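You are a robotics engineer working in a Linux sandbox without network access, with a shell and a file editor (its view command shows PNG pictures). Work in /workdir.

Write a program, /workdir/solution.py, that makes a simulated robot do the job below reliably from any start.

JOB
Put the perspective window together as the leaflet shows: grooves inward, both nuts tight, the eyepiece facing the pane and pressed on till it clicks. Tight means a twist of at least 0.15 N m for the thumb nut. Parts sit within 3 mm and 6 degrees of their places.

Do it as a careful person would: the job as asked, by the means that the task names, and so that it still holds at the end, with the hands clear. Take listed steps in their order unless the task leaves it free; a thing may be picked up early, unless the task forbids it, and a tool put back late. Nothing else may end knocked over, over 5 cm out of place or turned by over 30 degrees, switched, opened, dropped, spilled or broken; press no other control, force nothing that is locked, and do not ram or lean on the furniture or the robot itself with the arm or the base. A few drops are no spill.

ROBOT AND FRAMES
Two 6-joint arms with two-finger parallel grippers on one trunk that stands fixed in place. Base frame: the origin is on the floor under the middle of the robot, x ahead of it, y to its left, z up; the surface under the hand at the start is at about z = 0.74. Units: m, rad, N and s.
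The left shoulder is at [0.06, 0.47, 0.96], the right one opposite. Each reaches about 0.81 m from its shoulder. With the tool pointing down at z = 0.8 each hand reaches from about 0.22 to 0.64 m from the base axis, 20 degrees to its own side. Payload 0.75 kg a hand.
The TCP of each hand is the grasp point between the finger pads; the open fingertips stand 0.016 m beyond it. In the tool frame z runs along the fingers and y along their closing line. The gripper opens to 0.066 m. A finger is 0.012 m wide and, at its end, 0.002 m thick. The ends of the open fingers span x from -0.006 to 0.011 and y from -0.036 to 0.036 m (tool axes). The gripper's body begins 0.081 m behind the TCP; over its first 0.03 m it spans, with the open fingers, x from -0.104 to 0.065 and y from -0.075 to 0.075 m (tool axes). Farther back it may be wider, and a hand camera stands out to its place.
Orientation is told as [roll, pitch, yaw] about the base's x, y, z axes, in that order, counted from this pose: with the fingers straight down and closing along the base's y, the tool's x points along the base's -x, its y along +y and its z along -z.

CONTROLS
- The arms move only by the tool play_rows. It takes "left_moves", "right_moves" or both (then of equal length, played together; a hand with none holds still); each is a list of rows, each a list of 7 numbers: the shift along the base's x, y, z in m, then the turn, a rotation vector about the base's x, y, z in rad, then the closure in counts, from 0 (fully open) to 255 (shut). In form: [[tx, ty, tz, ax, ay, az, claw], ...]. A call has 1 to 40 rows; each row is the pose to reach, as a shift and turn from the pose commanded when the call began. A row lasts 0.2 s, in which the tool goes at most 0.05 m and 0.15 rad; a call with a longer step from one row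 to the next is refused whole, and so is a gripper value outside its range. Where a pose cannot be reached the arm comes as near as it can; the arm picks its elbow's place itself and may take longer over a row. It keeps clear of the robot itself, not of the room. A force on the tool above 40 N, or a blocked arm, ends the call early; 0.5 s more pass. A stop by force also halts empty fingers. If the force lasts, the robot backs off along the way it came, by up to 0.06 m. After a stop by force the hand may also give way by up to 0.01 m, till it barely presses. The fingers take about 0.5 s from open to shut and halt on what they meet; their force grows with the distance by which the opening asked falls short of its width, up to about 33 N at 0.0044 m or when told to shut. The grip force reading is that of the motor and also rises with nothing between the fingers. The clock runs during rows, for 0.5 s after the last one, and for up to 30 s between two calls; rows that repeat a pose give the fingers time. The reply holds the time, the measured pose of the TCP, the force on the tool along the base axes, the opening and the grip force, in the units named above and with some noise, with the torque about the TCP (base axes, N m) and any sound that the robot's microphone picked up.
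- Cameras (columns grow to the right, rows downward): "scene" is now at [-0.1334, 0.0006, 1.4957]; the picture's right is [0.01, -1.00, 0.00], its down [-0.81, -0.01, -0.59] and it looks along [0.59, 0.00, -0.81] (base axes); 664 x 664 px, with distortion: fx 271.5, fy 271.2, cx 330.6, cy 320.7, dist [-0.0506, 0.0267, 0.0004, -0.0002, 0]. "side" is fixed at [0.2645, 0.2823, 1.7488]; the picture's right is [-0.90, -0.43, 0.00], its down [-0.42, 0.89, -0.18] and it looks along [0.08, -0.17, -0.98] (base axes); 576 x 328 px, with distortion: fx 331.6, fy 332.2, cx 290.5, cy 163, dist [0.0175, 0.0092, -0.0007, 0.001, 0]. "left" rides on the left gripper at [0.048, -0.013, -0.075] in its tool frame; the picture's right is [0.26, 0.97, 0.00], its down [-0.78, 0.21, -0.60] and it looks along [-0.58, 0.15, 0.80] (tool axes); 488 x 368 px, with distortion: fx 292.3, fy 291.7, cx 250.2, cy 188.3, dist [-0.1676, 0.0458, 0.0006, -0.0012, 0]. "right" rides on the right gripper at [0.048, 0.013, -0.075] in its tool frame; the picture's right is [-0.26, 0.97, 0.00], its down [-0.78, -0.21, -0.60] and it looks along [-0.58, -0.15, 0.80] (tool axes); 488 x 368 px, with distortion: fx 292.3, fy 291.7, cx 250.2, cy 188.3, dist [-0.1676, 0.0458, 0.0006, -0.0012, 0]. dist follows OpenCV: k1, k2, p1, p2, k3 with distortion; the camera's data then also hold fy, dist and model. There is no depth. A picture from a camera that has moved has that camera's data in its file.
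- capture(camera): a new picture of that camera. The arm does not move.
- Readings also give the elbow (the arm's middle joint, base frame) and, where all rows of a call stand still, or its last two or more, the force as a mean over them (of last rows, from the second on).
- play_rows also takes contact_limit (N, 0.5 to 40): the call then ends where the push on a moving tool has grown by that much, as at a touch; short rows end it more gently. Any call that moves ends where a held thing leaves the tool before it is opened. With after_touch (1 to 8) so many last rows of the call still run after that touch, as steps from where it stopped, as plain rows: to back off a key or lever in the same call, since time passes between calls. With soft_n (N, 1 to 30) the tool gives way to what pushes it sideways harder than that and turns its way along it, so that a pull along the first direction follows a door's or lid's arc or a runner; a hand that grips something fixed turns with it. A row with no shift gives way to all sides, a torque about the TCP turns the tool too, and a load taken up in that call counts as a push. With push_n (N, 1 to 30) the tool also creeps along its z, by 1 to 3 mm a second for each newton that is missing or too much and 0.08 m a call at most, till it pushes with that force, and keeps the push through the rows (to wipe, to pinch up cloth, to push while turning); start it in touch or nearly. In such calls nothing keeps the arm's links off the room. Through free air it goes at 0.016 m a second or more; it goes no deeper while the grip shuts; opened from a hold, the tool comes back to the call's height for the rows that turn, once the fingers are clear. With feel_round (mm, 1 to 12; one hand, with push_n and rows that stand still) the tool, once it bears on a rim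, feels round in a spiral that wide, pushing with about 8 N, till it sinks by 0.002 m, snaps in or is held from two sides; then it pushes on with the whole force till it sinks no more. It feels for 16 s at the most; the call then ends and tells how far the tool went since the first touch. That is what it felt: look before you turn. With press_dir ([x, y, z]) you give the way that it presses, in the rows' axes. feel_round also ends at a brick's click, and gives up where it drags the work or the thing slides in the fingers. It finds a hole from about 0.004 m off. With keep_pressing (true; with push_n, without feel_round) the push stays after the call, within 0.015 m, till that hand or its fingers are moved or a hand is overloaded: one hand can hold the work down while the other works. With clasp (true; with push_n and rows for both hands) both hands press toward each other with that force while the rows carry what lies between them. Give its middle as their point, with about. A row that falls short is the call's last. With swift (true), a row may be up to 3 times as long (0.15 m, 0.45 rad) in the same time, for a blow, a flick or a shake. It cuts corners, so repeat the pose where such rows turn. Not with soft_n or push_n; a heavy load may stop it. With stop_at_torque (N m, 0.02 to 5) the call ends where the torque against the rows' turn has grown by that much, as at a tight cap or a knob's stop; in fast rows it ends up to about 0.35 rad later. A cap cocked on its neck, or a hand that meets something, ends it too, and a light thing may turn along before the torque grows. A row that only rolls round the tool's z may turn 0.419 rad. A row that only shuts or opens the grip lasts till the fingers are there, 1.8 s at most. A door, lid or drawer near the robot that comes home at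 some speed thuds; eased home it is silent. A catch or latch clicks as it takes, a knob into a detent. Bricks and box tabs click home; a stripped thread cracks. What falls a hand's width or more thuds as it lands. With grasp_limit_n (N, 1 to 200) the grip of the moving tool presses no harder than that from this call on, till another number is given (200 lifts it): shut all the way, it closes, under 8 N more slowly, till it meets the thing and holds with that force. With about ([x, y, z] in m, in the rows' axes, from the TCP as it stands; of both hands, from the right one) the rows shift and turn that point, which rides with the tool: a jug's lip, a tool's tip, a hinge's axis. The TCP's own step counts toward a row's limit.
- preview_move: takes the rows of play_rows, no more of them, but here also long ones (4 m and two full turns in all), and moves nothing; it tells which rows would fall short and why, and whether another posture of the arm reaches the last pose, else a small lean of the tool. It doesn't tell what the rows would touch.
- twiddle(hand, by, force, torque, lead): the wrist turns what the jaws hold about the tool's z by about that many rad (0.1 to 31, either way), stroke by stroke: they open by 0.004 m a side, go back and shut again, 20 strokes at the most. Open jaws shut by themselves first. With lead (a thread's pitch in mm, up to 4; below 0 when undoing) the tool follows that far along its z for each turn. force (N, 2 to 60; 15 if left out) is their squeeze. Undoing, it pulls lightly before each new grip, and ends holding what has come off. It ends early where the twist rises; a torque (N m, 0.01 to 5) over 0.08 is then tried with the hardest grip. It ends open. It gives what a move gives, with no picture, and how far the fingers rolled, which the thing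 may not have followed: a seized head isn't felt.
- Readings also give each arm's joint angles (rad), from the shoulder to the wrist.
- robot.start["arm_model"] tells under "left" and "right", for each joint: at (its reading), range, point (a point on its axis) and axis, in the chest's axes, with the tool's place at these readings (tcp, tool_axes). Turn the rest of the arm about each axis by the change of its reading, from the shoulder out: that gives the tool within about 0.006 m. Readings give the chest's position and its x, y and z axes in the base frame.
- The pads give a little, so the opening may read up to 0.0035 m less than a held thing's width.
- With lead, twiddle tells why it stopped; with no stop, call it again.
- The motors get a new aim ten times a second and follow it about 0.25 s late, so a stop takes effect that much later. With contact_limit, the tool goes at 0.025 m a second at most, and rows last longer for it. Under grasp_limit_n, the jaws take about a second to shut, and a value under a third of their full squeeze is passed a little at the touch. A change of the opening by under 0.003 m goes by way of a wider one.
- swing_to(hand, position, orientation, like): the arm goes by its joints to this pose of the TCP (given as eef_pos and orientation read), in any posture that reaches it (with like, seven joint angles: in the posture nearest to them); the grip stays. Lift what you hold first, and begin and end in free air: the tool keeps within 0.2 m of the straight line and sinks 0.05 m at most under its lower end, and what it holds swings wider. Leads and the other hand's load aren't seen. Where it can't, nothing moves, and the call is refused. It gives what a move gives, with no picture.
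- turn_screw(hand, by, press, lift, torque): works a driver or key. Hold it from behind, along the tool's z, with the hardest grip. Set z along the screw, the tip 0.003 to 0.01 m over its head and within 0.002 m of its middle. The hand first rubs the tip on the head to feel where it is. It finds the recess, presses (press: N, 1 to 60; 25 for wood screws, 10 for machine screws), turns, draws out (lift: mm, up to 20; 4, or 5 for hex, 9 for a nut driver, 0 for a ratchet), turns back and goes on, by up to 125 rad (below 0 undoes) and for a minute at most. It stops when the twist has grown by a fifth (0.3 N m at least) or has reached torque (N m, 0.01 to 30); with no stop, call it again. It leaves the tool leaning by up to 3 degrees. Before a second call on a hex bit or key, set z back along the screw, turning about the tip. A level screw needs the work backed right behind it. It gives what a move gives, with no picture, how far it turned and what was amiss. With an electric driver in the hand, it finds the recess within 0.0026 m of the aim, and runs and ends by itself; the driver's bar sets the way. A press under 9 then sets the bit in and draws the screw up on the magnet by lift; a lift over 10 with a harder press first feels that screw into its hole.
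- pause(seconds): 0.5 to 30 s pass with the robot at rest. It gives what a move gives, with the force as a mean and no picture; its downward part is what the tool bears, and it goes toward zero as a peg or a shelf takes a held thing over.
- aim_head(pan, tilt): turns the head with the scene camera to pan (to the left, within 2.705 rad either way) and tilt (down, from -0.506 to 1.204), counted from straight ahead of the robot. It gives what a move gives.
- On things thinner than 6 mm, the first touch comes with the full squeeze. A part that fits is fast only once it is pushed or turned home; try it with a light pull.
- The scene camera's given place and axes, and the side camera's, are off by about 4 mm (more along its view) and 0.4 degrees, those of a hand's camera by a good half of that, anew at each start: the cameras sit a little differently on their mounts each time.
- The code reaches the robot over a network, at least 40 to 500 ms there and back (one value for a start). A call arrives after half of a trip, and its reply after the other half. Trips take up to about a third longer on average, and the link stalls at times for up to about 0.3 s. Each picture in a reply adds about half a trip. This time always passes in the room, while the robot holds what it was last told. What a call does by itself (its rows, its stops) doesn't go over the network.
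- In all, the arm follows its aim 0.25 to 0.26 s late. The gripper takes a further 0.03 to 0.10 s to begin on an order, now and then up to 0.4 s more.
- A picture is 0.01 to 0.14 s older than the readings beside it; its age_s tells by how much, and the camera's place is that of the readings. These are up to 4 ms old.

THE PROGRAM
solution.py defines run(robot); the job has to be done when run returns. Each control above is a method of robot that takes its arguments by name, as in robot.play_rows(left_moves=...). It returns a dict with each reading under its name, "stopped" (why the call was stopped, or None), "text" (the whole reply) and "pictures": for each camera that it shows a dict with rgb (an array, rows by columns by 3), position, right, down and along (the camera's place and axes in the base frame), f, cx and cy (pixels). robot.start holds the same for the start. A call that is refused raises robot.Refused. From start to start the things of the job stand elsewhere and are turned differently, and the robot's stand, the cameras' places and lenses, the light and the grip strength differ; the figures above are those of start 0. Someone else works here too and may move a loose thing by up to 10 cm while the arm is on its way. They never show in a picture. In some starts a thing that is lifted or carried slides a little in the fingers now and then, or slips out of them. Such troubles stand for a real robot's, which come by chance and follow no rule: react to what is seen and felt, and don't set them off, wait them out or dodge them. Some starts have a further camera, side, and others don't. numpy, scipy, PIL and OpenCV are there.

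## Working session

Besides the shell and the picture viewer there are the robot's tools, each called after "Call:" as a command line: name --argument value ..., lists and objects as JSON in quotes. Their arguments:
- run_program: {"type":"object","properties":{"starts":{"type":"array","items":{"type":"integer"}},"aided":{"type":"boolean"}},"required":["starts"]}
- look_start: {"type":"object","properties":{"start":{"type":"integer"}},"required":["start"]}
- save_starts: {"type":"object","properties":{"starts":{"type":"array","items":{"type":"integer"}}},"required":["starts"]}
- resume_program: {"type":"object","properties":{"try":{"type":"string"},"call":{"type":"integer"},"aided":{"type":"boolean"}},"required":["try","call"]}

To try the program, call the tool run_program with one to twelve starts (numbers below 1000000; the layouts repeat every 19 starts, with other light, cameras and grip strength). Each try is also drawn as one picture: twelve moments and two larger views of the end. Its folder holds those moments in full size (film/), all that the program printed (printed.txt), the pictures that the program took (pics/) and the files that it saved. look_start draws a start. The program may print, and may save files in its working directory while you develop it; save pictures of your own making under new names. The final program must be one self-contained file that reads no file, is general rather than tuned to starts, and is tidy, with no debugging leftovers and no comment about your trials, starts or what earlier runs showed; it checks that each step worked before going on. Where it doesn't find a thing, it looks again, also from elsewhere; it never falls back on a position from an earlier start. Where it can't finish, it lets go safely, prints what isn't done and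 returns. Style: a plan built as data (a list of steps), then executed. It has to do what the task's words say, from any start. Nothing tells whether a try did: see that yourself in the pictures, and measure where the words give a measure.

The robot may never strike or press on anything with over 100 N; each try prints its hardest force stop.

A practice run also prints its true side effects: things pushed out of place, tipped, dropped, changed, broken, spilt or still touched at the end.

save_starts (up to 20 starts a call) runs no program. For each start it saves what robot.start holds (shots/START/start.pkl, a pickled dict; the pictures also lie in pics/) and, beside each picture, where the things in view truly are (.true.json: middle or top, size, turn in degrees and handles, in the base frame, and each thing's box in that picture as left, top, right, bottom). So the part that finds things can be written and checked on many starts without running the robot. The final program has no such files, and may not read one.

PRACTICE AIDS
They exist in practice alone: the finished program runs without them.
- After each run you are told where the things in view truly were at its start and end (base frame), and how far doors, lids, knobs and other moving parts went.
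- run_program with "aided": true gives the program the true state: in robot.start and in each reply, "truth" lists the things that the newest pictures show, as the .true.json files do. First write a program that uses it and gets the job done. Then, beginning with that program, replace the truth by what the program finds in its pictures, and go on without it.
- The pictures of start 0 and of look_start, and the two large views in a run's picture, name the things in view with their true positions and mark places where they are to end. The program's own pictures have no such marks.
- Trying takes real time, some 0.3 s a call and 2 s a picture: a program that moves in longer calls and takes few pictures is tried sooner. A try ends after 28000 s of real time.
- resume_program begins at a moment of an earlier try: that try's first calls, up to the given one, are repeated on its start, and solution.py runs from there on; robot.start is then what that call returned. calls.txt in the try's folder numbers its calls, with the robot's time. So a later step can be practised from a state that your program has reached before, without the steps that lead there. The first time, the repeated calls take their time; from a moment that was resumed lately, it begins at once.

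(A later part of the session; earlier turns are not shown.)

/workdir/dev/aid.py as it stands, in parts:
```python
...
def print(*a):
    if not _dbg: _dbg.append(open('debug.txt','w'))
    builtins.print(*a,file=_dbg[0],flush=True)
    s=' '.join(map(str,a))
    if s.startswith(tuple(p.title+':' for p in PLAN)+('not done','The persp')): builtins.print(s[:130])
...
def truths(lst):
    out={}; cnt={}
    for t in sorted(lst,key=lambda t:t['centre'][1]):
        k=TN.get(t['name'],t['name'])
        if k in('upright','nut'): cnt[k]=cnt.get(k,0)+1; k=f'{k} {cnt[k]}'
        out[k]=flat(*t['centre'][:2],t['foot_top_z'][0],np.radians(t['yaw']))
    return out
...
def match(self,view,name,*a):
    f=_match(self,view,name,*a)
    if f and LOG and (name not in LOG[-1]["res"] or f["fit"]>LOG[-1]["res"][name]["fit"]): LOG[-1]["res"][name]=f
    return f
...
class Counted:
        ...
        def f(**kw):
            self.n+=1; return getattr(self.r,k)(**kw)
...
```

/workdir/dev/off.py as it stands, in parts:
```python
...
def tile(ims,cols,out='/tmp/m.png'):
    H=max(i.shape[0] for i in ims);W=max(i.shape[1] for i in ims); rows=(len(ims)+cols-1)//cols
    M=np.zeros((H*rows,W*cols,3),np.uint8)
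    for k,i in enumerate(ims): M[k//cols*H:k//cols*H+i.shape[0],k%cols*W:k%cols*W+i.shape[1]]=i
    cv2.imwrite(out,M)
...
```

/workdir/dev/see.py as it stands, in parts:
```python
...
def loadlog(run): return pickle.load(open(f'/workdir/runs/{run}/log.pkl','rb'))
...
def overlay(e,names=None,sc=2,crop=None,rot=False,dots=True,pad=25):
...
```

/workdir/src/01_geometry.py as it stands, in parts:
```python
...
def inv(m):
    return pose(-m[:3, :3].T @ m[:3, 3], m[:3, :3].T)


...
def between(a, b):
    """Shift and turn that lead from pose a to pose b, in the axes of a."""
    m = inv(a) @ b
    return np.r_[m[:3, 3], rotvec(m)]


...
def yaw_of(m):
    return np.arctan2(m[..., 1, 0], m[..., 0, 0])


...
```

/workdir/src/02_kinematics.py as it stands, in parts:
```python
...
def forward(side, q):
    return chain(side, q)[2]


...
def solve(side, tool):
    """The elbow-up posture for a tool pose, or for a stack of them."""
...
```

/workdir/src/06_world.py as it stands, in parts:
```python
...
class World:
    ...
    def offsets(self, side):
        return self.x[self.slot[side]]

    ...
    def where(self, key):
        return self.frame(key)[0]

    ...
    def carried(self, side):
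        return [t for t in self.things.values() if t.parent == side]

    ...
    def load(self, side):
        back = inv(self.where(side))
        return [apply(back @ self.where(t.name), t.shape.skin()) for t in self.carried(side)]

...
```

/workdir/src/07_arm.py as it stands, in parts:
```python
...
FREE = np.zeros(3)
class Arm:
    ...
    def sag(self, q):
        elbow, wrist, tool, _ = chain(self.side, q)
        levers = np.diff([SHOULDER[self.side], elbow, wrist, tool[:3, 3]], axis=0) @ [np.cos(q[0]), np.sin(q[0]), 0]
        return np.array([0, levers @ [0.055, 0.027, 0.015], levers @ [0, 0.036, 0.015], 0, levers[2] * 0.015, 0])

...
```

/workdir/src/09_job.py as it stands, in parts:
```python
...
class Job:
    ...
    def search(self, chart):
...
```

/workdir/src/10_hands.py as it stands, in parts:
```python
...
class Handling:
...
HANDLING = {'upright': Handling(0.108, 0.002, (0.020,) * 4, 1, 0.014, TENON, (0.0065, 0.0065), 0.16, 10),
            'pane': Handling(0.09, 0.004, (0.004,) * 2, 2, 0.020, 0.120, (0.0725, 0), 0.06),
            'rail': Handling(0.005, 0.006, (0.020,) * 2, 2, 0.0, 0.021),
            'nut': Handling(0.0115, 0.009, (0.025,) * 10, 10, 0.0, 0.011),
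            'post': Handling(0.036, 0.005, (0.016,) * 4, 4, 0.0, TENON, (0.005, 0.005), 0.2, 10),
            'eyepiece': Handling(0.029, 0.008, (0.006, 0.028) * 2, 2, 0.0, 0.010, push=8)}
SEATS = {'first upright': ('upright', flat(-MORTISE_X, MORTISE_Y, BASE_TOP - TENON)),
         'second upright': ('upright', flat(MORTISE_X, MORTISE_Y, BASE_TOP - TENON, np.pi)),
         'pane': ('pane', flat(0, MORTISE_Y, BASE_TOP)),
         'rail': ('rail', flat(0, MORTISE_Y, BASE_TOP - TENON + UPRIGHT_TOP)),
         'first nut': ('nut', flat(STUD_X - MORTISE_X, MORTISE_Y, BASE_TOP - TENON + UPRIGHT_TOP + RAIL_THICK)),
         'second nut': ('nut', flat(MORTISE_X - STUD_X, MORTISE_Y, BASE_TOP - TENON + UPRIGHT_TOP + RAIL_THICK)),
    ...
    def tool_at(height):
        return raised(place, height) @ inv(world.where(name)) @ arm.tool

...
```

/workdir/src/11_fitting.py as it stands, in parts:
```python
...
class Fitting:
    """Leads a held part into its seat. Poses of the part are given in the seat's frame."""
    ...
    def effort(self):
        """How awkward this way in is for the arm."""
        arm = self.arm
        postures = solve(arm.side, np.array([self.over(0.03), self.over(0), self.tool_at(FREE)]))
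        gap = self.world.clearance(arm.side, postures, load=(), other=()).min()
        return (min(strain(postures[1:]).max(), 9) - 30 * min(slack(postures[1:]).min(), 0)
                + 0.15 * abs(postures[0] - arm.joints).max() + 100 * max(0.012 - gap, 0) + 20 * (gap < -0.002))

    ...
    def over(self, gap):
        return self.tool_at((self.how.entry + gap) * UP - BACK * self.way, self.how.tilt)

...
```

```bash
cd /workdir && python - <<'P'
from dev.ck import *
from dev.calls import load as lc
C=lc('038_start142'); L=loadlog('038_start142')
job=load('runs/038_start142/ck_324_6.pkl'); off=job.world.offsets('left'); print(off*1000)
for i,c in enumerate(C):
    if 690<c['r']['t']<790 and ('left_moves' in c['kw'] or c['kw'].get('hand')=='left'):
        s='left'; q=c['rd'][s]; a=c['aim'][s]; arm=job.arms[s]
        print(i,c['r']['t'],c['c'][:5],len(c['kw'].get('left_moves',[])),'q',np.round(q*1000),'err',np.round((q-a-arm.sag(q))*1000),'tcp',forward(s,q+off)[:3,3]*1000,'aimz',(forward(s,a+off+arm.sag(q))[:3,3]*1000),'F',c['r'][s+'_force'])
for i,e in enumerate(L):
    if 690<e['t']<900: print(i,e['t'],e['cam'],' '.join(f"{n}:{f['fit']:.2f}" for n,f in e['res'].items() if f['count']>25)[:100])
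P
```

```text
[19.5 -3.7  1.6  3.7 68.8 45.1]
193 697.1 play_ 27 q [ -929.   801.   769.  -429.  1405. -1833.] err [ 4.  8.  3.  6. -4. -2.] tcp [349.  -35.6 946.2] aimz [346.  -37.3 952.3] F [7.8, -9.7, -1.0]
195 705.2 play_ 4 q [ -969.   824.   748.  -329.  1412. -1871.] err [  7. -17.  20.  -2.  -9.   8.] tcp [345.  -37.5 932. ] aimz [342.7 -40.3 928. ] F [-10.8, 16.7, -3.0]
196 707.8 play_ 9 q [ -969.   825.   774.  -328.  1395. -1863.] err [  1.  -3.  27.   2. -10.   6.] tcp [344.3 -36.  923.7] aimz [345.2 -39.1 930.5] F [-5.8, 6.3, -5.4]
197 708.8 swing 0 q [ -969.   825.   774.  -328.  1395. -1862.] err [ 0. -0.  0.  1. -0.  0.] tcp [344.6 -35.7 923.5] aimz [344.3 -36.  923.5] F [-5.8, 8.3, -4.9]
198 711.3 play_ 9 q [ -967.   827.   741.  -325.  1415. -1865.] err [ 3. -1. -6.  6. 11.  4.] tcp [346.9 -36.9 932.3] aimz [345.2 -39.1 930.5] F [-10.2, 15.9, -3.6]
199 713.9 play_ 9 q [ -968.   828.   750.  -321.  1407. -1869.] err [ 3. -0.  1. 12.  6.  1.] tcp [347.2 -36.6 928.9] aimz [344.5 -40.  929.8] F [-11.5, 18.5, -5.6]
200 716.5 play_ 9 q [ -968.   820.   778.  -331.  1387. -1862.] err [  4.  -9.  30.   6. -13.   8.] tcp [345.1 -36.8 925.8] aimz [343.7 -41.  930.5] F [-7.9, 11.2, -5.6]
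201 719.1 play_ 9 q [ -967.   823.   740.  -335.  1410. -1870.] err [ 6. -8.  4.  2.  3.  2.] tcp [346.3 -39.1 935.8] aimz [343.7 -41.9 932.4] F [-11.5, 16.8, -4.4]
202 723.4 play_ 9 q [ -971.   821.   741.  -334.  1409. -1876.] err [  5. -17.  16.  -4.  -6.   7.] tcp [344.6 -40.1 936.5] aimz [343.4 -42.4 931.6] F [-10.5, 15.2, -2.4]
203 724.4 swing 0 q [ -972.   824.   734.  -334.  1410. -1878.] err [ 3. -3.  2.  4.  1.  1.] tcp [344.7 -41.1 937. ] aimz [342.6 -42.9 936.2] F [-1.5, 3.3, -1.3]
204 727.0 play_ 9 q [ -973.   832.   719.  -330.  1423. -1884.] err [ 3. -6. -5. -0.  9. -1.] tcp [344.7 -40.9 936.4] aimz [343.4 -42.4 931.5] F [-10.7, 16.6, -4.1]
205 729.5 play_ 9 q [ -975.   832.   723.  -328.  1411. -1885.] err [ 0. -7. -7.  0. -0. -3.] tcp [344.6 -43.  935.8] aimz [343.6 -41.8 929.7] F [-0.1, 1.1, 2.3]
206 732.1 play_ 9 q [ -975.   834.   719.  -329.  1423. -1877.] err [ -0.  -5. -14.  -2.  10.   2.] tcp [343.8 -41.4 935.6] aimz [343.9 -40.5 928.1] F [-11.2, 16.7, -3.3]
207 734.6 play_ 9 q [ -975.   838.   712.  -328.  1415. -1882.] err [ -2.  -0. -27.  -2.   5.  -1.] tcp [345.5 -43.7 935.3] aimz [344.5 -39.8 926.5] F [7.1, -9.1, 7.4]
208 739.1 play_ 9 q [ -973.   827.   734.  -329.  1406. -1880.] err [ -2. -11. -14.  -1.   2.   1.] tcp [345.1 -41.7 934.9] aimz [344.6 -38.9 923.9] F [3.7, -6.5, 7.0]
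209 740.1 swing 0 q [ -973.   826.   737.  -331.  1404. -1879.] err [  1.  -5. -12.  -3.   4.   1.] tcp [345.  -41.7 934.9] aimz [344.2 -40.2 928.3] F [-0.5, 2.1, 1.6]
210 742.9 play_ 9 q [ -973.   823.   743.  -333.  1400. -1883.] err [ -1. -15.  -5.  -5.  -5.  -2.] tcp [344.6 -41.6 934.6] aimz [344.6 -38.9 923.9] F [-1.0, 1.4, 4.9]
211 745.4 play_ 9 q [ -973.   832.   729.  -334.  1405. -1885.] err [ -2. -10. -14.  -8.  -4.  -5.] tcp [344.9 -43.2 934.4] aimz [345.1 -38.7 923.5] F [7.7, -13.2, 8.7]
212 748.0 play_ 9 q [ -971.   840.   711.  -328.  1425. -1882.] err [ -1.  -1. -31.  -3.  15.  -3.] tcp [346.1 -41.2 934.3] aimz [345.4 -38.1 923.6] F [-4.2, 5.4, 4.0]
213 750.6 play_ 9 q [ -971.   829.   733.  -332.  1406. -1881.] err [ -1.  -9. -15.  -6.   1.  -2.] tcp [345.7 -41.5 934. ] aimz [345.2 -38.2 923.6] F [-5.4, 8.0, 1.1]
214 754.8 play_ 9 q [ -971.   830.   732.  -331.  1413. -1881.] err [ -0. -10. -17.  -3.   9.  -1.] tcp [345.3 -40.3 933.8] aimz [344.9 -38.5 922.6] F [-7.3, 11.1, 1.0]
215 757.4 play_ 9 q [ -971.   833.   729.  -335.  1404. -1883.] err [  0.  -8. -20.  -6.   2.  -2.] tcp [346.1 -42.6 933.6] aimz [344.9 -39.  922.4] F [3.2, -4.0, 8.2]
216 760.0 play_ 9 q [ -972.   828.   737.  -330.  1409. -1882.] err [ -0. -12. -11.  -2.   5.  -2.] tcp [345.  -40.3 933.4] aimz [344.7 -38.7 922.5] F [-9.8, 14.4, 0.2]
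217 762.5 play_ 9 q [ -972.   823.   748.  -331.  1396. -1882.] err [ -1. -19.   2.  -2.  -8.  -2.] tcp [345.3 -41.  933.2] aimz [344.8 -39.1 922.4] F [5.3, -7.0, 6.3]
218 765.1 play_ 9 q [ -970.   826.   743.  -334.  1401. -1880.] err [  1. -19.   2.  -5.  -7.   1.] tcp [345.4 -40.9 933. ] aimz [344.9 -39.3 922.4] F [-9.5, 12.4, 1.0]
219 769.5 play_ 9 q [ -971.   841.   713.  -326.  1416. -1886.] err [  2. -10. -18.  -5.   2.  -1.] tcp [347.3 -42.1 933.2] aimz [345.1 -39.4 921.4] F [0.2, 0.7, 5.1]
220 770.4 swing 0 q [ -972.   841.   712.  -325.  1419. -1887.] err [ -0. -11.  -2.  -1.   0.  -1.] tcp [347.1 -41.6 933.4] aimz [346.9 -40.9 926.1] F [-8.0, 10.8, -0.7]
221 773.0 play_ 9 q [ -973.   829.   738.  -327.  1401. -1887.] err [  0. -22.   6.  -6. -13.  -2.] tcp [345.6 -41.8 933. ] aimz [345.1 -39.4 921.4] F [5.9, -8.1, 7.9]
222 775.6 play_ 9 q [ -976.   834.   727.  -323.  1412. -1889.] err [ -2. -18.  -2.  -3.  -4.  -4.] tcp [344.6 -41.7 932.7] aimz [345.1 -39.4 921.4] F [3.5, -4.8, 6.7]
223 778.2 play_ 9 q [ -975.   835.   725.  -324.  1416. -1884.] err [ -2. -16.  -5.  -3.   1.  -0.] tcp [344.4 -41.3 932.4] aimz [345.4 -39.3 921.4] F [-9.4, 14.7, 0.8]
224 780.7 play_ 9 q [ -974.   838.   722.  -329.  1411. -1884.] err [ -1. -13.  -9.  -8.  -1.   0.] tcp [345.4 -42.5 932.3] aimz [345.8 -39.3 921.4] F [-1.1, 2.6, 5.2]
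225 783.8 swing 0 q [ -974.   838.   722.  -327.  1413. -1885.] err [-1. -8. -7. -1.  2. -1.] tcp [345.3 -42.  932.4] aimz [345.3 -40.5 925.3] F [4.3, -6.4, 4.4]
226 785.2 play_ 3 q [ -973.   846.   623.  -321.  1513. -1913.] err [  0. -17.  26.   1. -10.   8.] tcp [344.9 -38.9 957. ] aimz [345.8 -40.7 955.4] F [-12.4, 17.0, -5.6]
228 789.8 play_ 14 q [-227. -351. 1862.   -6. 1570. -256.] err [ -3.  17. -24.  -4.   4.  -5.] tcp [ 305.3  417.9 1081.1] aimz [ 300.2  420.4 1078.1] F [5.7, -2.2, 2.5]
80 697.1 left base:0.90 upright 1:0.83 rail:0.70 nut 1:0.86
81 702.4 right base:0.96 upright holder:0.94 nut 2:0.89 upright 1:0.79 rail:0.71 upright 2:0.66 nut 1:0.88
82 719.1 left base:0.88 upright 2:0.76 upright 1:0.79 rail:0.44 nut 1:0.74
83 719.1 right base:0.96 upright holder:0.95 nut 2:0.93 upright 1:0.25 rail:0.34 upright 2:0.50 nut 1:0.94
84 734.6 left base:0.83 upright 2:0.59 upright 1:0.85 rail:0.32 nut 1:0.73
85 734.6 right base:0.95 upright holder:0.94 nut 2:0.92 upright 1:0.75 rail:0.51 upright 2:0.50 nut 1:0.95
86 750.6 left base:0.87 upright 2:0.65 upright 1:0.72 rail:0.37 nut 1:0.67
87 750.6 right base:0.96 upright holder:0.95 nut 2:0.92 rail:0.57 upright 2:0.48 nut 1:0.93
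88 765.1 left base:0.88 upright 2:0.83 upright 1:0.76 rail:0.40 nut 1:0.73
89 765.1 right base:0.95 upright holder:0.94 nut 2:0.90 rail:0.58 upright 2:0.53 nut 1:0.90
90 780.7 left base:0.89 upright 2:0.68 upright 1:0.76 rail:0.28 nut 1:0.71
91 780.7 right base:0.96 upright holder:0.95 nut 2:0.84 rail:0.59 upright 2:0.42 nut 1:0.90
92 792.4 scene base:0.80 rail rest:0.71 upright holder:0.92 pane holder:0.93 nut 2:0.89 upright 1:0.17 upright 2:0.
93 800.2 right base:0.85 upright holder:0.97 upright 1:0.26 upright 2:0.08 rail:0.12 pane:0.36
94 803.7 right base:0.77 upright holder:0.97 upright 1:0.32 rail:0.18 pane:0.37 upright 2:0.34
95 814.3 left base:0.94 rail rest:0.78 upright 2:0.16 rail:0.33 nut 1:0.73
96 818.9 right base:0.92 upright holder:0.88 nut 2:0.97 upright 2:0.30 upright 1:0.54 rail:0.29 nut 1:0.90
97 836.8 left base:0.84 rail rest:0.80 upright 2:0.08 rail:0.42 nut 1:0.78
98 836.8 right base:0.94 upright holder:0.94 nut 2:0.94 upright 2:0.29 upright 1:0.59 rail:0.26 nut 1:0.73
99 852.1 left base:0.87 rail rest:0.79 upright 2:0.35 rail:0.21 nut 1:0.87
100 852.1 right base:0.94 upright holder:0.94 nut 2:0.97 upright 2:0.34 upright 1:0.51 rail:0.34 nut 1:0.65
101 867.9 left base:0.92 nut 2:0.83 rail rest:0.73 upright 2:0.24 rail:0.36 nut 1:0.52
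102 867.9 right base:0.93 nut 2:0.98 upright holder:0.95 upright 2:0.24 rail:0.30
103 880.3 left base:0.91 nut 2:0.86 rail rest:0.74 upright 2:0.20 rail:0.49 nut 1:0.59
104 880.3 right base:0.92 nut 2:0.98 upright holder:0.94 upright 2:0.30 rail:0.19
105 895.2 left base:0.95 nut 2:0.84 rail rest:0.72 upright 2:0.06 rail:0.17 upright 1:0.54 nut 1:0.50
106 895.2 right base:0.92 nut 2:0.96 upright holder:0.96 upright 2:0.32 rail:0.28 nut 1:0.29
```

```bash
cd /workdir && python - <<'P'
from dev.see import *
L=loadlog('038_start142')
ims=[]
for i in (81,83,85,91):
    e=L[i]; im=overlay(e,names=['nut 1'],sc=4,crop='nut 1',rot=True,dots=False,pad=70); ims.append(cv2.resize(im,(640,640)))
    t=truths(e['truth']); print(i,{n:np.round(between(t['base'],t[n])[:3]*1000,1).tolist() for n in ('upright 1','upright 2','rail','nut 1','nut 2','pane') if n in t})
tile(ims,2)
P
```

```text
81 {'upright 1': [-76.1, 47.1, 8.0], 'upright 2': [76.7, 48.7, 8.0], 'rail': [1.4, 48.1, 142.0], 'nut 1': [-76.0, 48.5, 182.0], 'nut 2': [48.6, 173.9, 0.0], 'pane': [1.2, 46.7, 22.0]}
83 {'upright 1': [-75.3, 48.4, 21.0], 'upright 2': [78.3, 47.9, 14.0], 'rail': [3.0, 48.7, 148.0], 'nut 1': [-77.3, 49.4, 171.0], 'nut 2': [52.4, 173.7, 0.0], 'pane': [3.0, 48.7, 30.0]}
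85 {'upright 1': [-79.6, 47.5, 22.0], 'upright 2': [75.5, 48.2, 8.0], 'rail': [-2.0, 48.6, 142.0], 'nut 1': [-81.0, 47.6, 172.0], 'nut 2': [52.4, 173.7, 0.0], 'pane': [-1.4, 47.8, 22.0]}
91 {'upright 1': [-77.3, 49.4, 22.0], 'upright 2': [76.1, 47.5, 8.0], 'rail': [-0.6, 48.4, 142.0], 'nut 1': [-79.6, 47.5, 172.0], 'nut 2': [52.4, 173.7, 0.0], 'pane': [0.2, 49.0, 22.0]}
```

View /tmp/m.png

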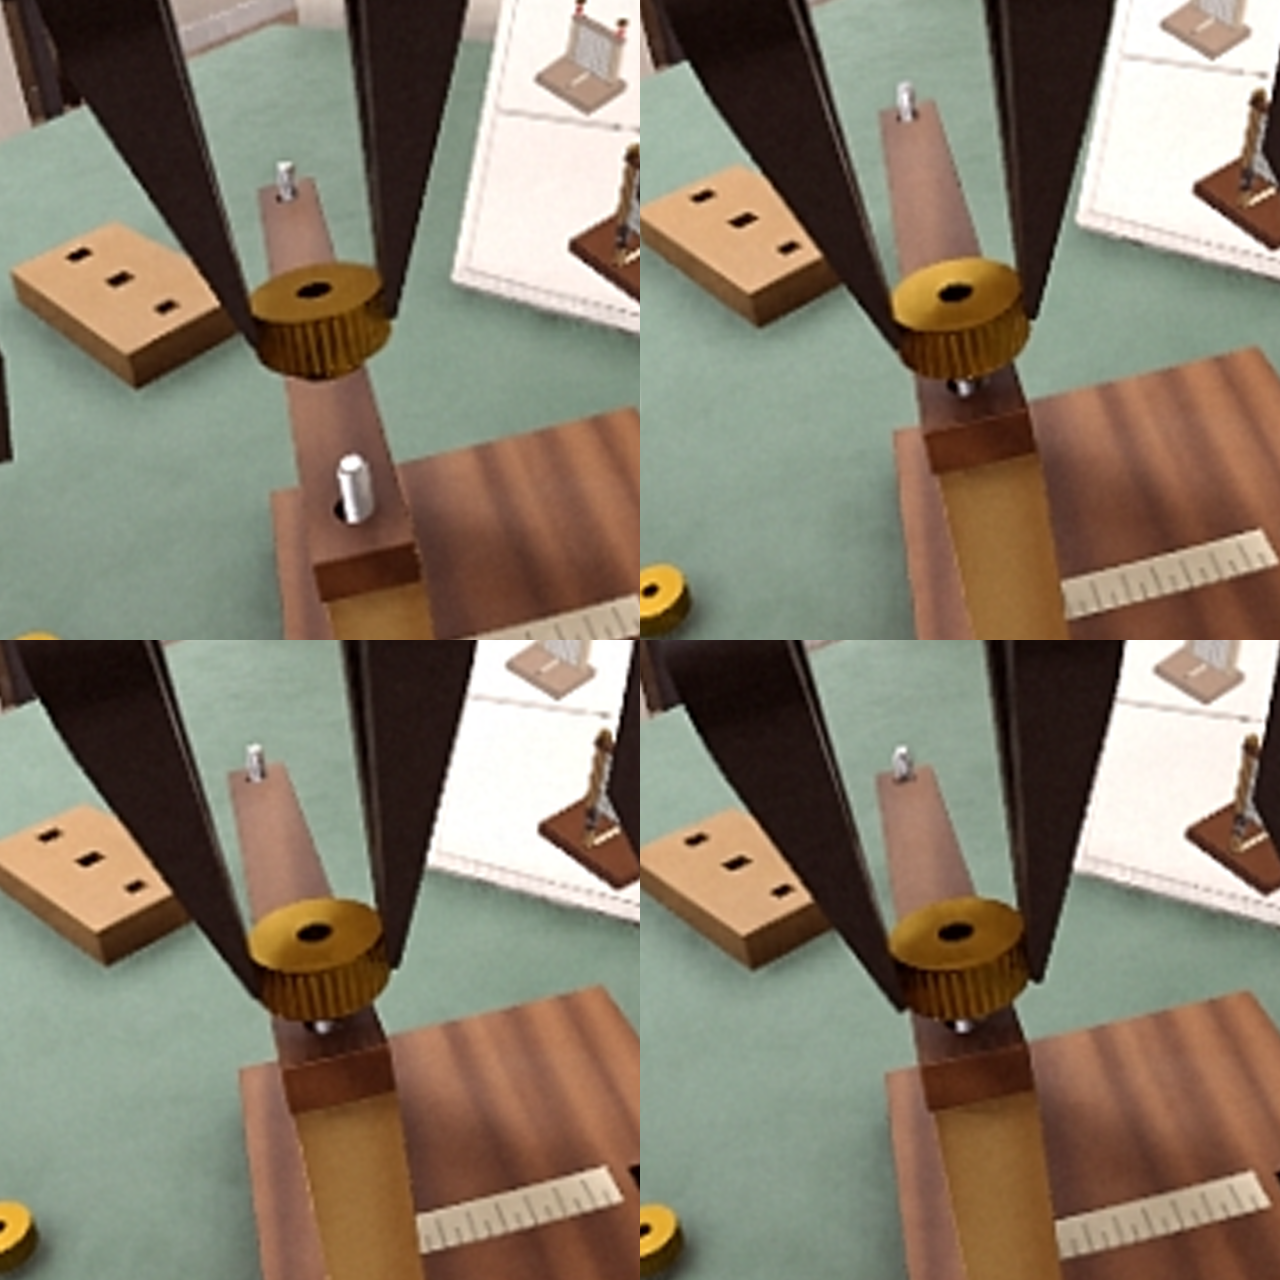

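```bash
cd /workdir && python - <<'P'
from dev.ck import *
from dev.calls import load as lc
C=lc('038_start142')
np.set_printoptions(precision=4)
for i in (195,196,197,198,200):
    c=C[i]; print(i,c['c'],{k:v for k,v in c['kw'].items() if 'moves' not in k}); print(np.array(c['kw'].get('left_moves',[]))[:,:6]*1000 if 'left_moves' in c['kw'] else ''); print([l for l in c['r']['text'].split('\n') if not l.startswith(('right','chest','head'))]); print('aim',c['aim']['left'],forward('left',c['aim']['left'])[:3,3])
P
```

```text
195 play_rows {}
[[ -1.0156  -1.0377 -16.3812  45.5211 -13.9514   4.7618]
 [ -2.3314  -2.5044 -20.4388  67.7714 -35.9582   3.492 ]
 [ -3.654   -3.9672 -24.5113  90.0342 -57.9525   2.2182]
 [ -3.654   -3.9672 -24.5113  90.0342 -57.9525   2.2182]]
['t: 705.2', 'left_eef_pos: [0.3428, -0.0544, 0.9322]', 'left_orientation: [-0.049, 0.36, 0.92]', 'left_force: [-10.8, 16.7, -3.0]', 'left_torque: [-0.14, 0.02, -0.09]', 'left_width: 0.023', 'left_gripper_force: 21.9', 'left_joint angles: [0.969, 0.829, 0.0, 0.742, 0.33, 1.414, 1.869]', 'left_elbow: [0.2079, 0.2551, 1.119]', "left joints allow a turn about the tool's z of: [4.887, -1.047]"]
aim [-0.9757  0.8188  0.7165 -0.3269  1.4209 -1.8798] [ 0.3419 -0.0595  0.9455]
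196 play_rows {}
[[  2.5649   1.2602   2.6469 -12.3911  -6.6891   0.2925]
 [ -0.8929  -3.8011  18.812  -42.9142 -19.2237   3.5146]
 [  5.2039   5.7789 -10.6978  12.8188   4.2279  -2.541 ]
 [  0.2947  -2.1584  13.406  -32.7076 -15.1143   2.4624]
 [  4.175    3.9391  -5.3742   2.76    -0.1903  -1.3915]
 [  1.4473  -0.4712   8.0175 -22.533  -10.936    1.3883]
 [  3.1105   2.1424  -0.0315  -7.3324  -4.54    -0.2635]
 [  2.5649   1.2602   2.6469 -12.3911  -6.6891   0.2925]
 [  2.5649   1.2602   2.6469 -12.3911  -6.6891   0.2925]]
['t: 707.8', 'left_eef_pos: [0.3422, -0.0529, 0.9237]', 'left_orientation: [-0.042, 0.356, 0.92]', 'left_force: [-5.8, 6.3, -5.4]', 'left_torque: [-0.1, -0.13, 0.08]', 'left_width: 0.023', 'left_gripper_force: 21.6', 'left_joint angles: [0.969, 0.827, 0.0, 0.773, 0.33, 1.395, 1.861]', 'left_elbow: [0.2079, 0.2551, 1.119]', "left joints allow a turn about the tool's z of: [4.887, -1.047]"]
aim [-0.9701  0.8049  0.7358 -0.3303  1.4043 -1.8685] [ 0.3444 -0.0582  0.9482]
197 swing_to {'hand': 'left', 'position': [0.34377607564260343, -0.05518892812665405, 0.9408283552598296], 'orientation': [-0.07658155820302553, 0.36645074958551516, 0.9078539608849487], 'like': [0.969, 0.827, 0.0, 0.773, 0.33, 1.395, 1.861]}

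['t: 708.8', 'left_eef_pos: [0.3425, -0.0526, 0.9235]', 'left_orientation: [-0.042, 0.355, 0.92]', 'left_force: [-5.8, 8.3, -4.9]', 'left_torque: [-0.24, -0.11, 0.04]', 'left_width: 0.023', 'left_gripper_force: 21.7', 'left_joint angles: [0.969, 0.827, 0.0, 0.773, 0.328, 1.395, 1.861]', 'left_elbow: [0.2079, 0.2551, 1.119]']
aim [-0.9689  0.8024  0.7626 -0.3285  1.3947 -1.8627] [ 0.3438 -0.0552  0.9408]
198 play_rows {}
[[  0.6434  -3.0057   7.3406 -12.6949  -5.2172   1.1146]
 [ -2.8144  -8.067   23.5056 -43.2255 -17.7398   4.3123]
 [  3.2824   1.513   -6.0041  12.5216   5.6898  -1.6988]
 [ -1.6268  -6.4244  18.0997 -33.0164 -13.6343   3.2682]
 [  2.2535  -0.3268  -0.6806   2.4601   1.2757  -0.5574]
 [ -0.4742  -4.7371  12.7111 -22.8394  -9.4601   2.2022]
 [  1.189   -2.1236   4.6622  -7.6349  -3.07     0.5626]
 [  0.6434  -3.0057   7.3406 -12.6949  -5.2172   1.1146]
 [  0.6434  -3.0057   7.3406 -12.6949  -5.2172   1.1146]]
['t: 711.3', 'left_eef_pos: [0.3447, -0.0539, 0.9325]', 'left_orientation: [-0.054, 0.356, 0.913]', 'left_force: [-10.2, 15.9, -3.6]', 'left_torque: [-0.05, -0.16, -0.02]', 'left_width: 0.023', 'left_gripper_force: 22.2', 'left_joint angles: [0.967, 0.827, 0.0, 0.744, 0.325, 1.412, 1.864]', 'left_elbow: [0.2079, 0.2551, 1.119]', "left joints allow a turn about the tool's z of: [4.887, -1.047]"]
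aim [-0.9701  0.8049  0.7358 -0.3303  1.4043 -1.8685] [ 0.3444 -0.0582  0.9482]
200 play_rows {}
[[ -0.8262  -0.9745   0.7372  -4.0018   1.8711  -1.0492]
 [ -4.303   -6.0176  16.9352 -34.5199 -10.5378   2.1062]
 [  1.829    3.5304 -12.635   21.2056  12.6824  -3.8313]
 [ -3.1091  -4.3812  11.5183 -24.3152  -6.47     1.0768]
 [  0.7936   1.696   -7.3004  11.1476   8.3067  -2.7019]
 [ -1.9501  -2.7      6.1188 -14.1423  -2.3337   0.0249]
 [ -0.2774  -0.0952  -1.9467   1.0563   3.9992  -1.5946]
 [ -0.8262  -0.9745   0.7372  -4.0018   1.8711  -1.0492]
 [ -0.8262  -0.9745   0.7372  -4.0018   1.8711  -1.0492]]
['t: 716.5', 'left_eef_pos: [0.343, -0.0537, 0.926]', 'left_orientation: [-0.051, 0.361, 0.92]', 'left_force: [-7.9, 11.2, -5.6]', 'left_torque: [-0.2, -0.08, -0.03]', 'left_width: 0.023', 'left_gripper_force: 21.6', 'left_joint angles: [0.967, 0.822, 0.0, 0.773, 0.332, 1.388, 1.862]', 'left_elbow: [0.208, 0.2559, 1.1201]', "left joints allow a turn about the tool's z of: [4.887, -1.047]"]
aim [-0.9722  0.8052  0.7367 -0.3365  1.3992 -1.8696] [ 0.3429 -0.0601  0.9483]
```

```bash
cd /workdir && sed -n '/checkpoint 2/,$p' runs/038_start147/debug.txt | cut -c1-160 | head -120; cat dev/tries.py
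```

```text
== checkpoint 2 call 32 t 94.9
carry upright 1 left 0.39 [-0.6  0.  -0.8]
upright 1:0.66/1 base:0.78/1 [-3.2  1.9 18.3] [111.7 114.3   4.2] [0.4 0.2 0.2 2.3 3.6 4. ]
     at [-3.5 -0.3 13.7] [103.1 117.7   3.6] 
     at [-2.4 -2.  13.4] [103.1 119.6  -1.3] 
     at [ 0.2 -3.3 12.6] [109.7 117.    3.3] 
     at [ 1.9 -4.6 11.8] [104.5 110.    3.7] 
     at [ 3.2 -5.8 11.8] [ 94.  105.6  -7.7] 
     at [ 3.2 -7.1 11.3] [ 90.8 104.7  -2.3] 
     at [-0.6 -4.8 13.6] [-1.6 11.2 -2.2] 
upright 1:0.60/3 base:0.75/0 [-3.5 -0.2 14.4] [ 44.7  33.2 -18.9] [0.5 0.4 0.2 2.4 3.6 4.5]
   ends [-3.4 -0.1 14.9 -3.4 -0.1 14.9]
upright 1:0.66/1 base:0.77/0 [-3.2  2.8 18.3] [111.  113.2  -2.4] [0.4 0.3 0.2 2.1 3.5 4.1]
     at [-3.2  1.  13.7] [105.6 118.5  -1.3] 
     at [-2.   0.7 13.7] [108.1 118.3  -8. ] 
     at [-0.7 -0.1 12.9] [109.4 113.7   0.9] 
     at [-0.3 -1.1 12.8] [102.5 113.4  -8.8] 
     at [ 1.2 -2.1 12.2] [103.8 108.7  -1.9] 
     at [ 3.4 -5.3 11.5] [ 91.3 104.6 -13.4] 
     at [-0.5 -1.7 13.6] [ 3.2  9.6 -5.8] 
upright 1:0.62/1 base:0.76/0 [-3.1 -0.5 14.2] [ 8.9 33.5 -6.6] [0.5 0.3 0.2 2.2 3.4 4.4]
   ends [-3.  -0.5 14.5 -3.  -0.5 14.5]
upright 1:0.64/1 base:0.77/0 [-4.1  2.1 18.9] [109.7 118.1  -2.2] [0.4 0.3 0.2 2.1 3.5 4.1]
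upright 1:0.68/1 base:0.76/0 [-3.5  2.8 18.1] [111.8 112.4  -3.9] [0.4 0.2 0.2 2.  3.4 3.8]
     at [-4.1  2.1 13.8] [106.4 121.7  -5.2] 
     at [-3.8  1.6 13.7] [106.4 121.7  -5.2] 
     at [-2.6  0.8 13.8] [106.3 118.8  -5.1] 
     at [ 1.  -1.2 12.6] [110.1 112.    0.3] 
     at [ 0.3 -2.5 12.6] [106.2 112.   -4.1] 
     at [-0.4 -5.3 12.2] [ 97.1 115.2   0.1] 
upright 1:0.71/1 base:0.83/1 [-1.1  3.3 17. ] [107.  102.5  -7.1] [0.3 0.2 0.2 1.7 3.3 3.4]
upright 1:0.71/0 base:0.84/0 [-3.7  2.6 19.1] [110.1 113.2   0.3] [0.3 0.2 0.2 1.6 3.2 3.1]
     at [-2.8 -0.1 13.7] [107.7 116.8   4.1] 
     at [-2.7 -0.  13.5] [107.8 118.6  -2.9] 
     at [-0.9 -0.  13. ] [109.6 114.6  -5.7] 
     at [-0.3 -0.7 12.8] [109.3 111.9   3.3] 
     at [-0.3 -2.9 12.3] [100.2 113.7  -5.1] 
     at [ 3.  -3.3 11.5] [100.1 103.7  -5.9] 
     at [ 0.3 -0.8 13. ] [-1.   8.  -1.4] 
upright 1:0.69/0 base:0.83/0 [-3.7 -0.5 14.1] [ 1.1 42.2  2.2] [0.3 0.2 0.2 1.6 3.  3.8]
   ends [-3.7 -0.5 14.4 -3.7 -0.5 14.4]
upright 1:0.72/1 base:0.83/0 [-3.6  3.  18.2] [115.2 114.8   2. ] [0.3 0.2 0.2 1.6 3.2 3.3]
     at [-3.1  1.6 13.8] [107.7 116.2  -0.8] 
     at [-2.9  1.2 13.5] [107.7 121.1  -5.6] 
     at [ 0.3  0.1 13.1] [107.7 111.1  -9.6] 
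     at [ 0.6 -0.  13. ] [109.3 109.2  -3.5] 
     at [ 1.1 -1.8 12.6] [103.2 107.3  -5.2] 
     at [ 2.  -3.  12.1] [ 97.2 104.3  -8.9] 
stand the first upright in the base: the upright 1 does not enter
** stand the first upright in the base False base [402. -40.] 94 est [-3.8  2.2  2.9] real 564 cpu 79
== checkpoint 2 call 140 t 316.9
upright 1:0.67/1 base:0.82/1 [-1.5  3.1 17.6] [113.1 105.6  -5.4] [0.3 0.2 0.2 1.9 3.1 3.4]
upright 1:0.68/1 base:0.81/0 [-2.8  3.5 15.5] [113.9 112.2   3.8] [0.3 0.2 0.2 1.7 3.2 3.2]
upright 1:0.66/0 base:0.80/0 [-4.2  2.4 16.9] [109.6 114.3  -0.7] [0.3 0.2 0.2 1.6 2.9 3.2]
     at [-3.   0.3 13.8] [107.3 116.   -0.1] 
     at [-2.4 -0.4 13.3] [103.8 120.9  -7. ] 
     at [3.1 0.9 6.4] [111.6  98.   -0.8] 
stand the first upright in the base: a move is out of reach
** stand the first upright in the base False base [402. -40.] 94 est [-4.1  3.   0.4] real 694 cpu 92
== checkpoint 2 call 182 t 407.0
upright 1:0.69/1 base:0.77/0 [-3.  -1.8 17.9] [-111.4  114.9   -0.3] [0.2 0.2 0.2 1.6 2.7 3.4]
     at [-1.7 -0.7 13.3] [-106.7  111.8    0.5] 
     at [-1.4 -0.6 13.2] [-113.8  117.     4.3] 
     at [-0.1  0.3 12.9] [-113.9  113.8   -4.9] 
     at [ 0.3  1.3 12.8] [-111.4  112.8    3. ] 
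     at [ 1.5  2.3 12.5] [-106.3  107.4    2.3] 
     at [ 1.2  2.2 12.5] [-105.2  109.5    0.1] 
upright 1:0.69/0 base:0.79/0 [-3.3 -2.1 18.6] [-110.9  112.    -2.8] [0.2 0.1 0.2 1.5 2.6 3.3]
     at [-3.1 -4.  13.7] [-117.4  115.7    1. ] 
     at [-1.6 -2.4 13.5] [-116.1  123.2    5.3] 
     at [ 1.3 -0.2  9.5] [-110.5  108.1   -0.2] 
stand the first upright in the base: a move is out of reach
** stand the first upright in the base False base [400. -36.] 93 est [-3.5  2.8 -9.5] real 822 cpu 107
== checkpoint 2 call 222 t 491.7
stand the first upright in the base: a move is out of reach
** stand the first upright in the base False base [399. -35.] 92 est [-3.1  3.5 -6.6] real 891 cpu 116
not done 2 t 535.3
import sys,re,glob,pickle
for run in sys.argv[1:]:
    out=[]; n=0; prev=False; first=None
    for l in open(f'{run}/debug.txt',errors='ignore'):
        if l.startswith('   ends'): n+=1
        if l.startswith('**'):
            m=re.match(r'\*\* (.*) (True|False)',l)
            if any(k in m[1] for k in('stand the','slide','lay','press')): out.append(f"{m[1].split()[2][:4]}{n}{'' if m[2]=='True' else '!'}")
            n=0
    c=pickle.load(open(f'{run}/calls.pkl','rb')); g=max(e['r']['left_gripper_force'] for e in c)
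    print(run[5:],g,' '.join(out))
```

```bash
cd /workdir && python - <<'P'
import re,glob,pickle
for run in sorted(glob.glob('runs/036*')+glob.glob('runs/038*')):
    out=[]; n=0; prev=False; hold=''
    for l in open(f'{run}/debug.txt',errors='ignore'):
        at=l.startswith('     at')
        if at and not prev: n+=1
        prev=at
        if l.startswith('carry'): w=l.split(); hold=[x for x in w if x in('left','right')][0][0]+re.search(r'\[ ?(\S+)',l)[1]
        if l.startswith('**'):
            m=re.match(r'\*\* (.*) (True|False)',l)
            if any(k in m[1] for k in('stand the','slide','lay','press','start')): out.append(f"{m[1].split()[2][:4]}({hold}){n}{'' if m[2]=='True' else '!'}")
            n=0
    c=pickle.load(open(f'{run}/calls.pkl','rb')); g=max(e['r']['left_gripper_force'] for e in c)
    print(run[9:],g,' '.join(out))
P
```

```text
start112 33.7 firs(l0.)2 seco(l-0.4)2 pane(r-0.3)4 rail(r0.1)4 firs(l-0.)1 seco(r-0.)1 post(l-0.)2 eyep(l-0.)1
start113 33.7 firs(l-0.)2 seco(l0.)2 pane(r-0.1)4 rail(r0.)2 firs(r-0.)0! firs(r-0.)1 seco(l0.)1 post(r0.3)2 eyep(r-0.)2
start114 34.1 firs(l-0.1)2 seco(l0.)2 pane(r0.3)4 rail(r0.3)3 firs(l0.)1 seco(l0.)1 post(l-0.1)2 eyep(r-0.4)2
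start115 24.7 firs(l-0.3)3 seco(l0.)2 pane(r0.)6 rail(r-0.1)2 firs(r0.)1 seco(r0.)0! seco(l-0.)1 post(l-0.3)2 eyep(l-0.4)2
start116 26.8 firs(l-0.1)2 seco(l0.)2 pane(r-0.4)4 rail(r-0.4)2 firs(r-0.4)0! firs(l0.1)1 seco(l0.1)1 post(l-0.1)3 eyep(r0.7)2
start117 31.7 firs(l-0.1)2 seco(l0.)2 pane(r0.4)6 rail(r-0.3)2 firs(l0.2)1 seco(l0.2)1 post(l-0.)2 eyep(r0.7)2
start119 23.8 firs(l-0.)2 seco(l0.)2 pane(r-0.6)4 rail(r-0.4)2 firs(l0.)1 firs(l0.)0! firs(l0.)0! firs(l0.)0! firs(l0.)0!
start120 28.8 firs(l-0.4)2 seco(l0.)2 pane(r-0.1)4 rail(r0.)2 firs(r0.1)1 seco(r0.1)0! seco(l0.)1 post(l0.4)2 eyep(r-0.4)2
start122 26.8 firs(l-0.6)5! firs(l-0.6)2! firs(r-0.)4 seco(l0.)2 pane(r-0.)4 rail(r0.)4 firs(l-0.5)1 seco(l0.)1 post(l0.)2 eyep(r0.)2
start125 33.6 firs(l0.)2 seco(l-0.)2 pane(r-0.)4 rail(r-0.1)2 firs(l-0.1)1 seco(l-0.2)1 post(l-0.)2 eyep(r-0.3)2
start127 33.8 firs(l0.)2 seco(l-0.6)2 pane(r-0.4)4 rail(r-0.3)2 firs(l0.)1 seco(l0.2)0! seco(l0.4)1 post(l-0.)2 eyep(l-0.)1
start128 33.9 firs(l-0.3)2 seco(l0.)2 pane(r-0.)4 rail(r0.1)2 firs(l-0.1)1 seco(l0.)1 post(l0.)0! post(l0.)0! post(l0.)0! post(l0.)0!
start136 22.0 
start137 33.8 firs(l-0.6)2 seco(l0.)2 pane(r-0.)4 rail(r0.)2 firs(l0.2)1 seco(l0.2)0! seco(l0.)1 post(r0.1)2 eyep(r0.1)2
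start138 28.9 firs(l-0.)2 seco(l0.)2 pane(r0.6)4 rail(r0.4)2 firs(l0.)1 seco(l0.)1 post(l-0.)2 eyep(r-0.1)2
start139 33.7 firs(l-0.4)2 seco(l0.)1! seco(l0.)2 pane(r0.1)4 rail(r-0.1)2 firs(l0.4)1 seco(l-0.)1 post(l0.4)2 eyep(r-0.4)2
start140 33.7 firs(l-0.)2 seco(l0.)0! seco(l0.)2 pane(r-0.6)4 rail(r-0.4)2 firs(l0.)1 seco(l-0.)1 post(l0.)2 eyep(r-0.3)2
start141 33.9 firs(l-0.)2 seco(l0.)2 pane(r0.3)4 rail(r-0.1)2 firs(l-0.1)1 seco(l0.1)1 post(l-0.)2 eyep(r0.3)2
start142 22.8 firs(l-0.)3 seco(l0.)2 pane(r0.3)6 rail(r0.3)3 firs(l0.4)0! firs(l0.4)0! firs(l0.4)0! firs(l0.4)0!
start143 26.8 firs(l-0.)2 seco(l0.)3 pane(r0.3)4 rail(r-0.3)2 firs(l-0.3)1 seco(l-0.3)0! seco(l-0.1)1 post(r-0.)2 eyep(r-0.1)2
start145 28.6 firs(l-0.7)2 seco(l0.)2 pane(r-0.)4 rail(r-0.)0! rail(r0.)2 firs(r0.1)1 seco(l-0.1)1 post(r0.)2 eyep(r0.1)1
start147 27.7 firs(l-0.6)5! firs(l-0.6)1! firs(l-0.6)2! firs(l-0.6)0!
start148 32.9 firs(l-0.)2 seco(l0.)2 pane(r0.4)4 rail(r-0.3)2 firs(l-0.)1 seco(l0.)1 post(l-0.)2 eyep(r-0.)2
start149 32.7 firs(l0.)2 seco(l-0.)2 pane(r-0.4)4 rail(r-0.3)2 firs(l0.)1 seco(r0.1)1 post(l0.)2 eyep(r-0.1)2
```

```bash
cd /workdir && python - <<'P'
from dev.ck import *
np.set_printoptions(precision=2)
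for f in cks('038_start147')[2:]:
    job=load(f); w=job.world
    if not w.carried('left'): print(f,w.where('base')[:2,3],np.degrees(yaw_of(w.where('base')))); continue
    name=w.carried('left')[0].name
    print(f[-12:],'hold',(inv(w.where(name))@w.where('left'))[:3,2],(inv(w.where(name))@w.where('left'))[:3,3]*1000)
    kind,place=SEATS['first upright']
    for c in HANDLING[kind].corners:
        F=Fitting(job,name,'first upright',place,c); print('   ',np.sign(c[:2]),round(F.effort(),2),solve('left',F.over(0)),solve('left',F.tool_at(FREE)))
P
sed -n '/checkpoint 2/,/checkpoint 3/p' runs/036_start122/debug.txt | cut -c1-160 | grep -v "^upright" | tail -50; ls runs/036_start122 | grep ck_
```

```text
/workdir/runs/038_start147/ck_32_2.pkl [ 0.4  -0.05] 92.47029356208118
ck_140_2.pkl hold [-0.33 -0.04 -0.94] [ -1.36   0.03 103.97]
    [-1. -1.] 15.73 [-1.05  1.22  0.2  -0.16  1.55  0.42] [-1.08  1.24  0.2  -0.1   1.38  0.43]
    [-1.  1.] 15.73 [-1.14  1.21  0.2   0.06  1.46  0.38] [-1.08  1.24  0.2  -0.1   1.38  0.43]
    [ 1. -1.] 15.69 [-1.01  1.03  0.6  -0.29  1.15  0.54] [-1.08  1.24  0.2  -0.1   1.38  0.43]
    [1. 1.] 15.69 [-1.1   0.87  0.91 -0.05  0.89  0.44] [-1.08  1.24  0.2  -0.1   1.38  0.43]
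ck_182_2.pkl hold [-0.34 -0.03 -0.94] [ -1.82  -0.1  103.64]
    [-1. -1.] 15.71 [-1.05  1.22  0.2  -0.17  1.56  0.43] [-1.07  1.24  0.2  -0.12  1.38  0.44]
    [-1.  1.] 15.7 [-1.14  1.21  0.2   0.04  1.47  0.39] [-1.07  1.24  0.2  -0.12  1.38  0.44]
    [ 1. -1.] 15.66 [-1.01  1.04  0.57 -0.31  1.17  0.55] [-1.07  1.24  0.2  -0.12  1.38  0.44]
    [1. 1.] 15.68 [-1.1   0.88  0.89 -0.07  0.9   0.45] [-1.07  1.24  0.2  -0.12  1.38  0.44]
ck_222_2.pkl hold [-0.26  0.01 -0.97] [ -3.07  -0.54 102.67]
    [-1. -1.] 15.74 [-1.05  1.22  0.2  -0.18  1.65  0.45] [-1.07  1.24  0.2  -0.13  1.48  0.46]
    [-1.  1.] 15.74 [-1.14  1.21  0.2   0.03  1.56  0.42] [-1.07  1.24  0.2  -0.13  1.48  0.46]
    [ 1. -1.] 15.74 [-1.    1.23  0.2  -0.3   1.45  0.51] [-1.07  1.24  0.2  -0.13  1.48  0.46]
    [1. 1.] 15.66 [-1.09  0.93  0.77 -0.08  1.06  0.48] [-1.07  1.24  0.2  -0.13  1.48  0.46]
     at [-0.5 -1.  12.3] [-108.7  111.     6.1] 
     at [ 0.4  0.4 12. ] [-104.7  109.    10.5] 
     at [ 1.1  1.8 11.9] [-101.3  105.9    6.5] 
     at [ 2.6  3.7 11.3] [-94.7 101.8   9.4] 
     at [ 1.3  2.4 12.5] [-2.7  1.7  0.9] 
   ends [-2.7  0.6 14.3 -2.7  0.6 14.3]
stand the first upright in the base: the upright 1 does not enter
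** stand the first upright in the base False base [387.   1.] 148 est [  3.7   0.6 -11.2] real 740 cpu 88
== checkpoint 2 call 212 t 458.8
     at [-2.6  3.  12.5] [114.  115.6  -2.3] 
     at [-0.5  0.8 12.4] [114.6 119.6  -1.2] 
     at [ 2.  -1.9 11.4] [110.6 107.1   0.3] 
     at [ 2.9 -2.2  6.6] [107.7 101.9   1.4] 
     at [ 4.6 -3.8  3.9] [ -4.6 -10.1  -2.7] 
   ends [0.1 0.  4.1 0.1 0.  4.1]
     at [ 0.6 -0.5  0.1] [-1.9  0.3 -1.8] 
     at [ 1.   0.8 -0.2] [ 8.4 -8.6  1.1] 
     at [1.  0.6 0. ] [ 6.6 -5.1  6.4] 
stand the first upright in the base: a move is out of reach
** stand the first upright in the base False base [387.   2.] 148 est [ 2.9  0.8 -9.7] real 856 cpu 102
== checkpoint 2 call 244 t 528.6
carry upright 1 right 0.0 [-0. -0. -1.]
   MOVED upright 1 [ -1.5  -2.6 -12.1 -12.3  14.1 -24.5] 0.44 0.65
     at [ 1.1 -3.2 12.6] [-119.2 -106.7    6.3] 
     at [-1.1 -0.9 11.6] [-116.5 -110.3    1.4] 
     at [-1.9  0.6 11.1] [-111.6 -109.4    3.3] 
     at [-4.7  2.1 10.5] [-107.6 -100.9   -4.3] 
     at [-4.5  0.9 12.5] [-9.9 -2.5 -3.2] 
   ends [ 0.1 -3.2 13.8  0.1 -3.2 13.8]
     at [ 2.5 -2.7 12.6] [-114.2 -112.2   -9. ] 
     at [ 2.4 -3.  12.4] [-119.4 -115.     4.9] 
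     at [-1.  -0.2 11.5] [-112.3 -105.1    7.5] 
     at [-1.6  0.4 11.9] [-110.3 -102.9    4.5] 
     at [-3.4  1.5 11.4] [-107.4  -98.3   12.4] 
     at [-6.1  3.1 10.3] [-103.3  -91.     7.1] 
     at [-8.   3.  12.1] [-2.5  0.6 -7.6] 
   ends [-0.1 -4.  13.4 -0.1 -4.  13.4]
     at [ 2.5 -4.8 13.3] [-120.2 -113.8    0.3] 
     at [ 1.7 -4.8 13. ] [-124.2 -112.2    8.2] 
     at [-1.2  0.2 12.9] [-110.1 -102.8   -0.5] 
     at [-1.2  1.4 12.6] [-107.1 -103.1    5.5] 
     at [-7.2  2.6 10.2] [-107.3  -94.     5.6] 
     at [-8.1  6.6  2.1] [13.9 -1.6 -8.3] 
   ends [ 0.3 -0.1  1.8  0.3 -0.1  1.8]
     at [ 0.8  0.8 -0.1] [-0.9 -1.8 -2.4] 
     at [ 0.6 -0.2 -0.2] [ 1.1 -1.9 -1.9] 
     at [ 0.6 -0.6 -0.1] [0.  0.1 2.3] 
   sits upright 1:0.71/0 base:0.98/0 [ 0.   0.   0.1 -1.3 -0.3  1.2] [ 0.5  0.3  0.3  5.2 13.6 10.5]
** stand the first upright in the base True base [396.  -9.] 150 est [ 3.1 -0.1 -4. ] first upright [ 0.1 -0.6  0. ] 0 real 1035 cpu 126
== checkpoint 3 call 328 t 683.8
ck_15_1.pkl
ck_212_2.pkl
ck_244_2.pkl
ck_2_0.pkl
ck_328_3.pkl
ck_362_4.pkl
ck_410_5.pkl
ck_466_6.pkl
ck_509_7.pkl
ck_587_8.pkl
ck_616_9.pkl
ck_63_2.pkl
ck_684_9.pkl
ck_736_10.pkl
ck_774_11.pkl
ck_811_12.pkl
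```

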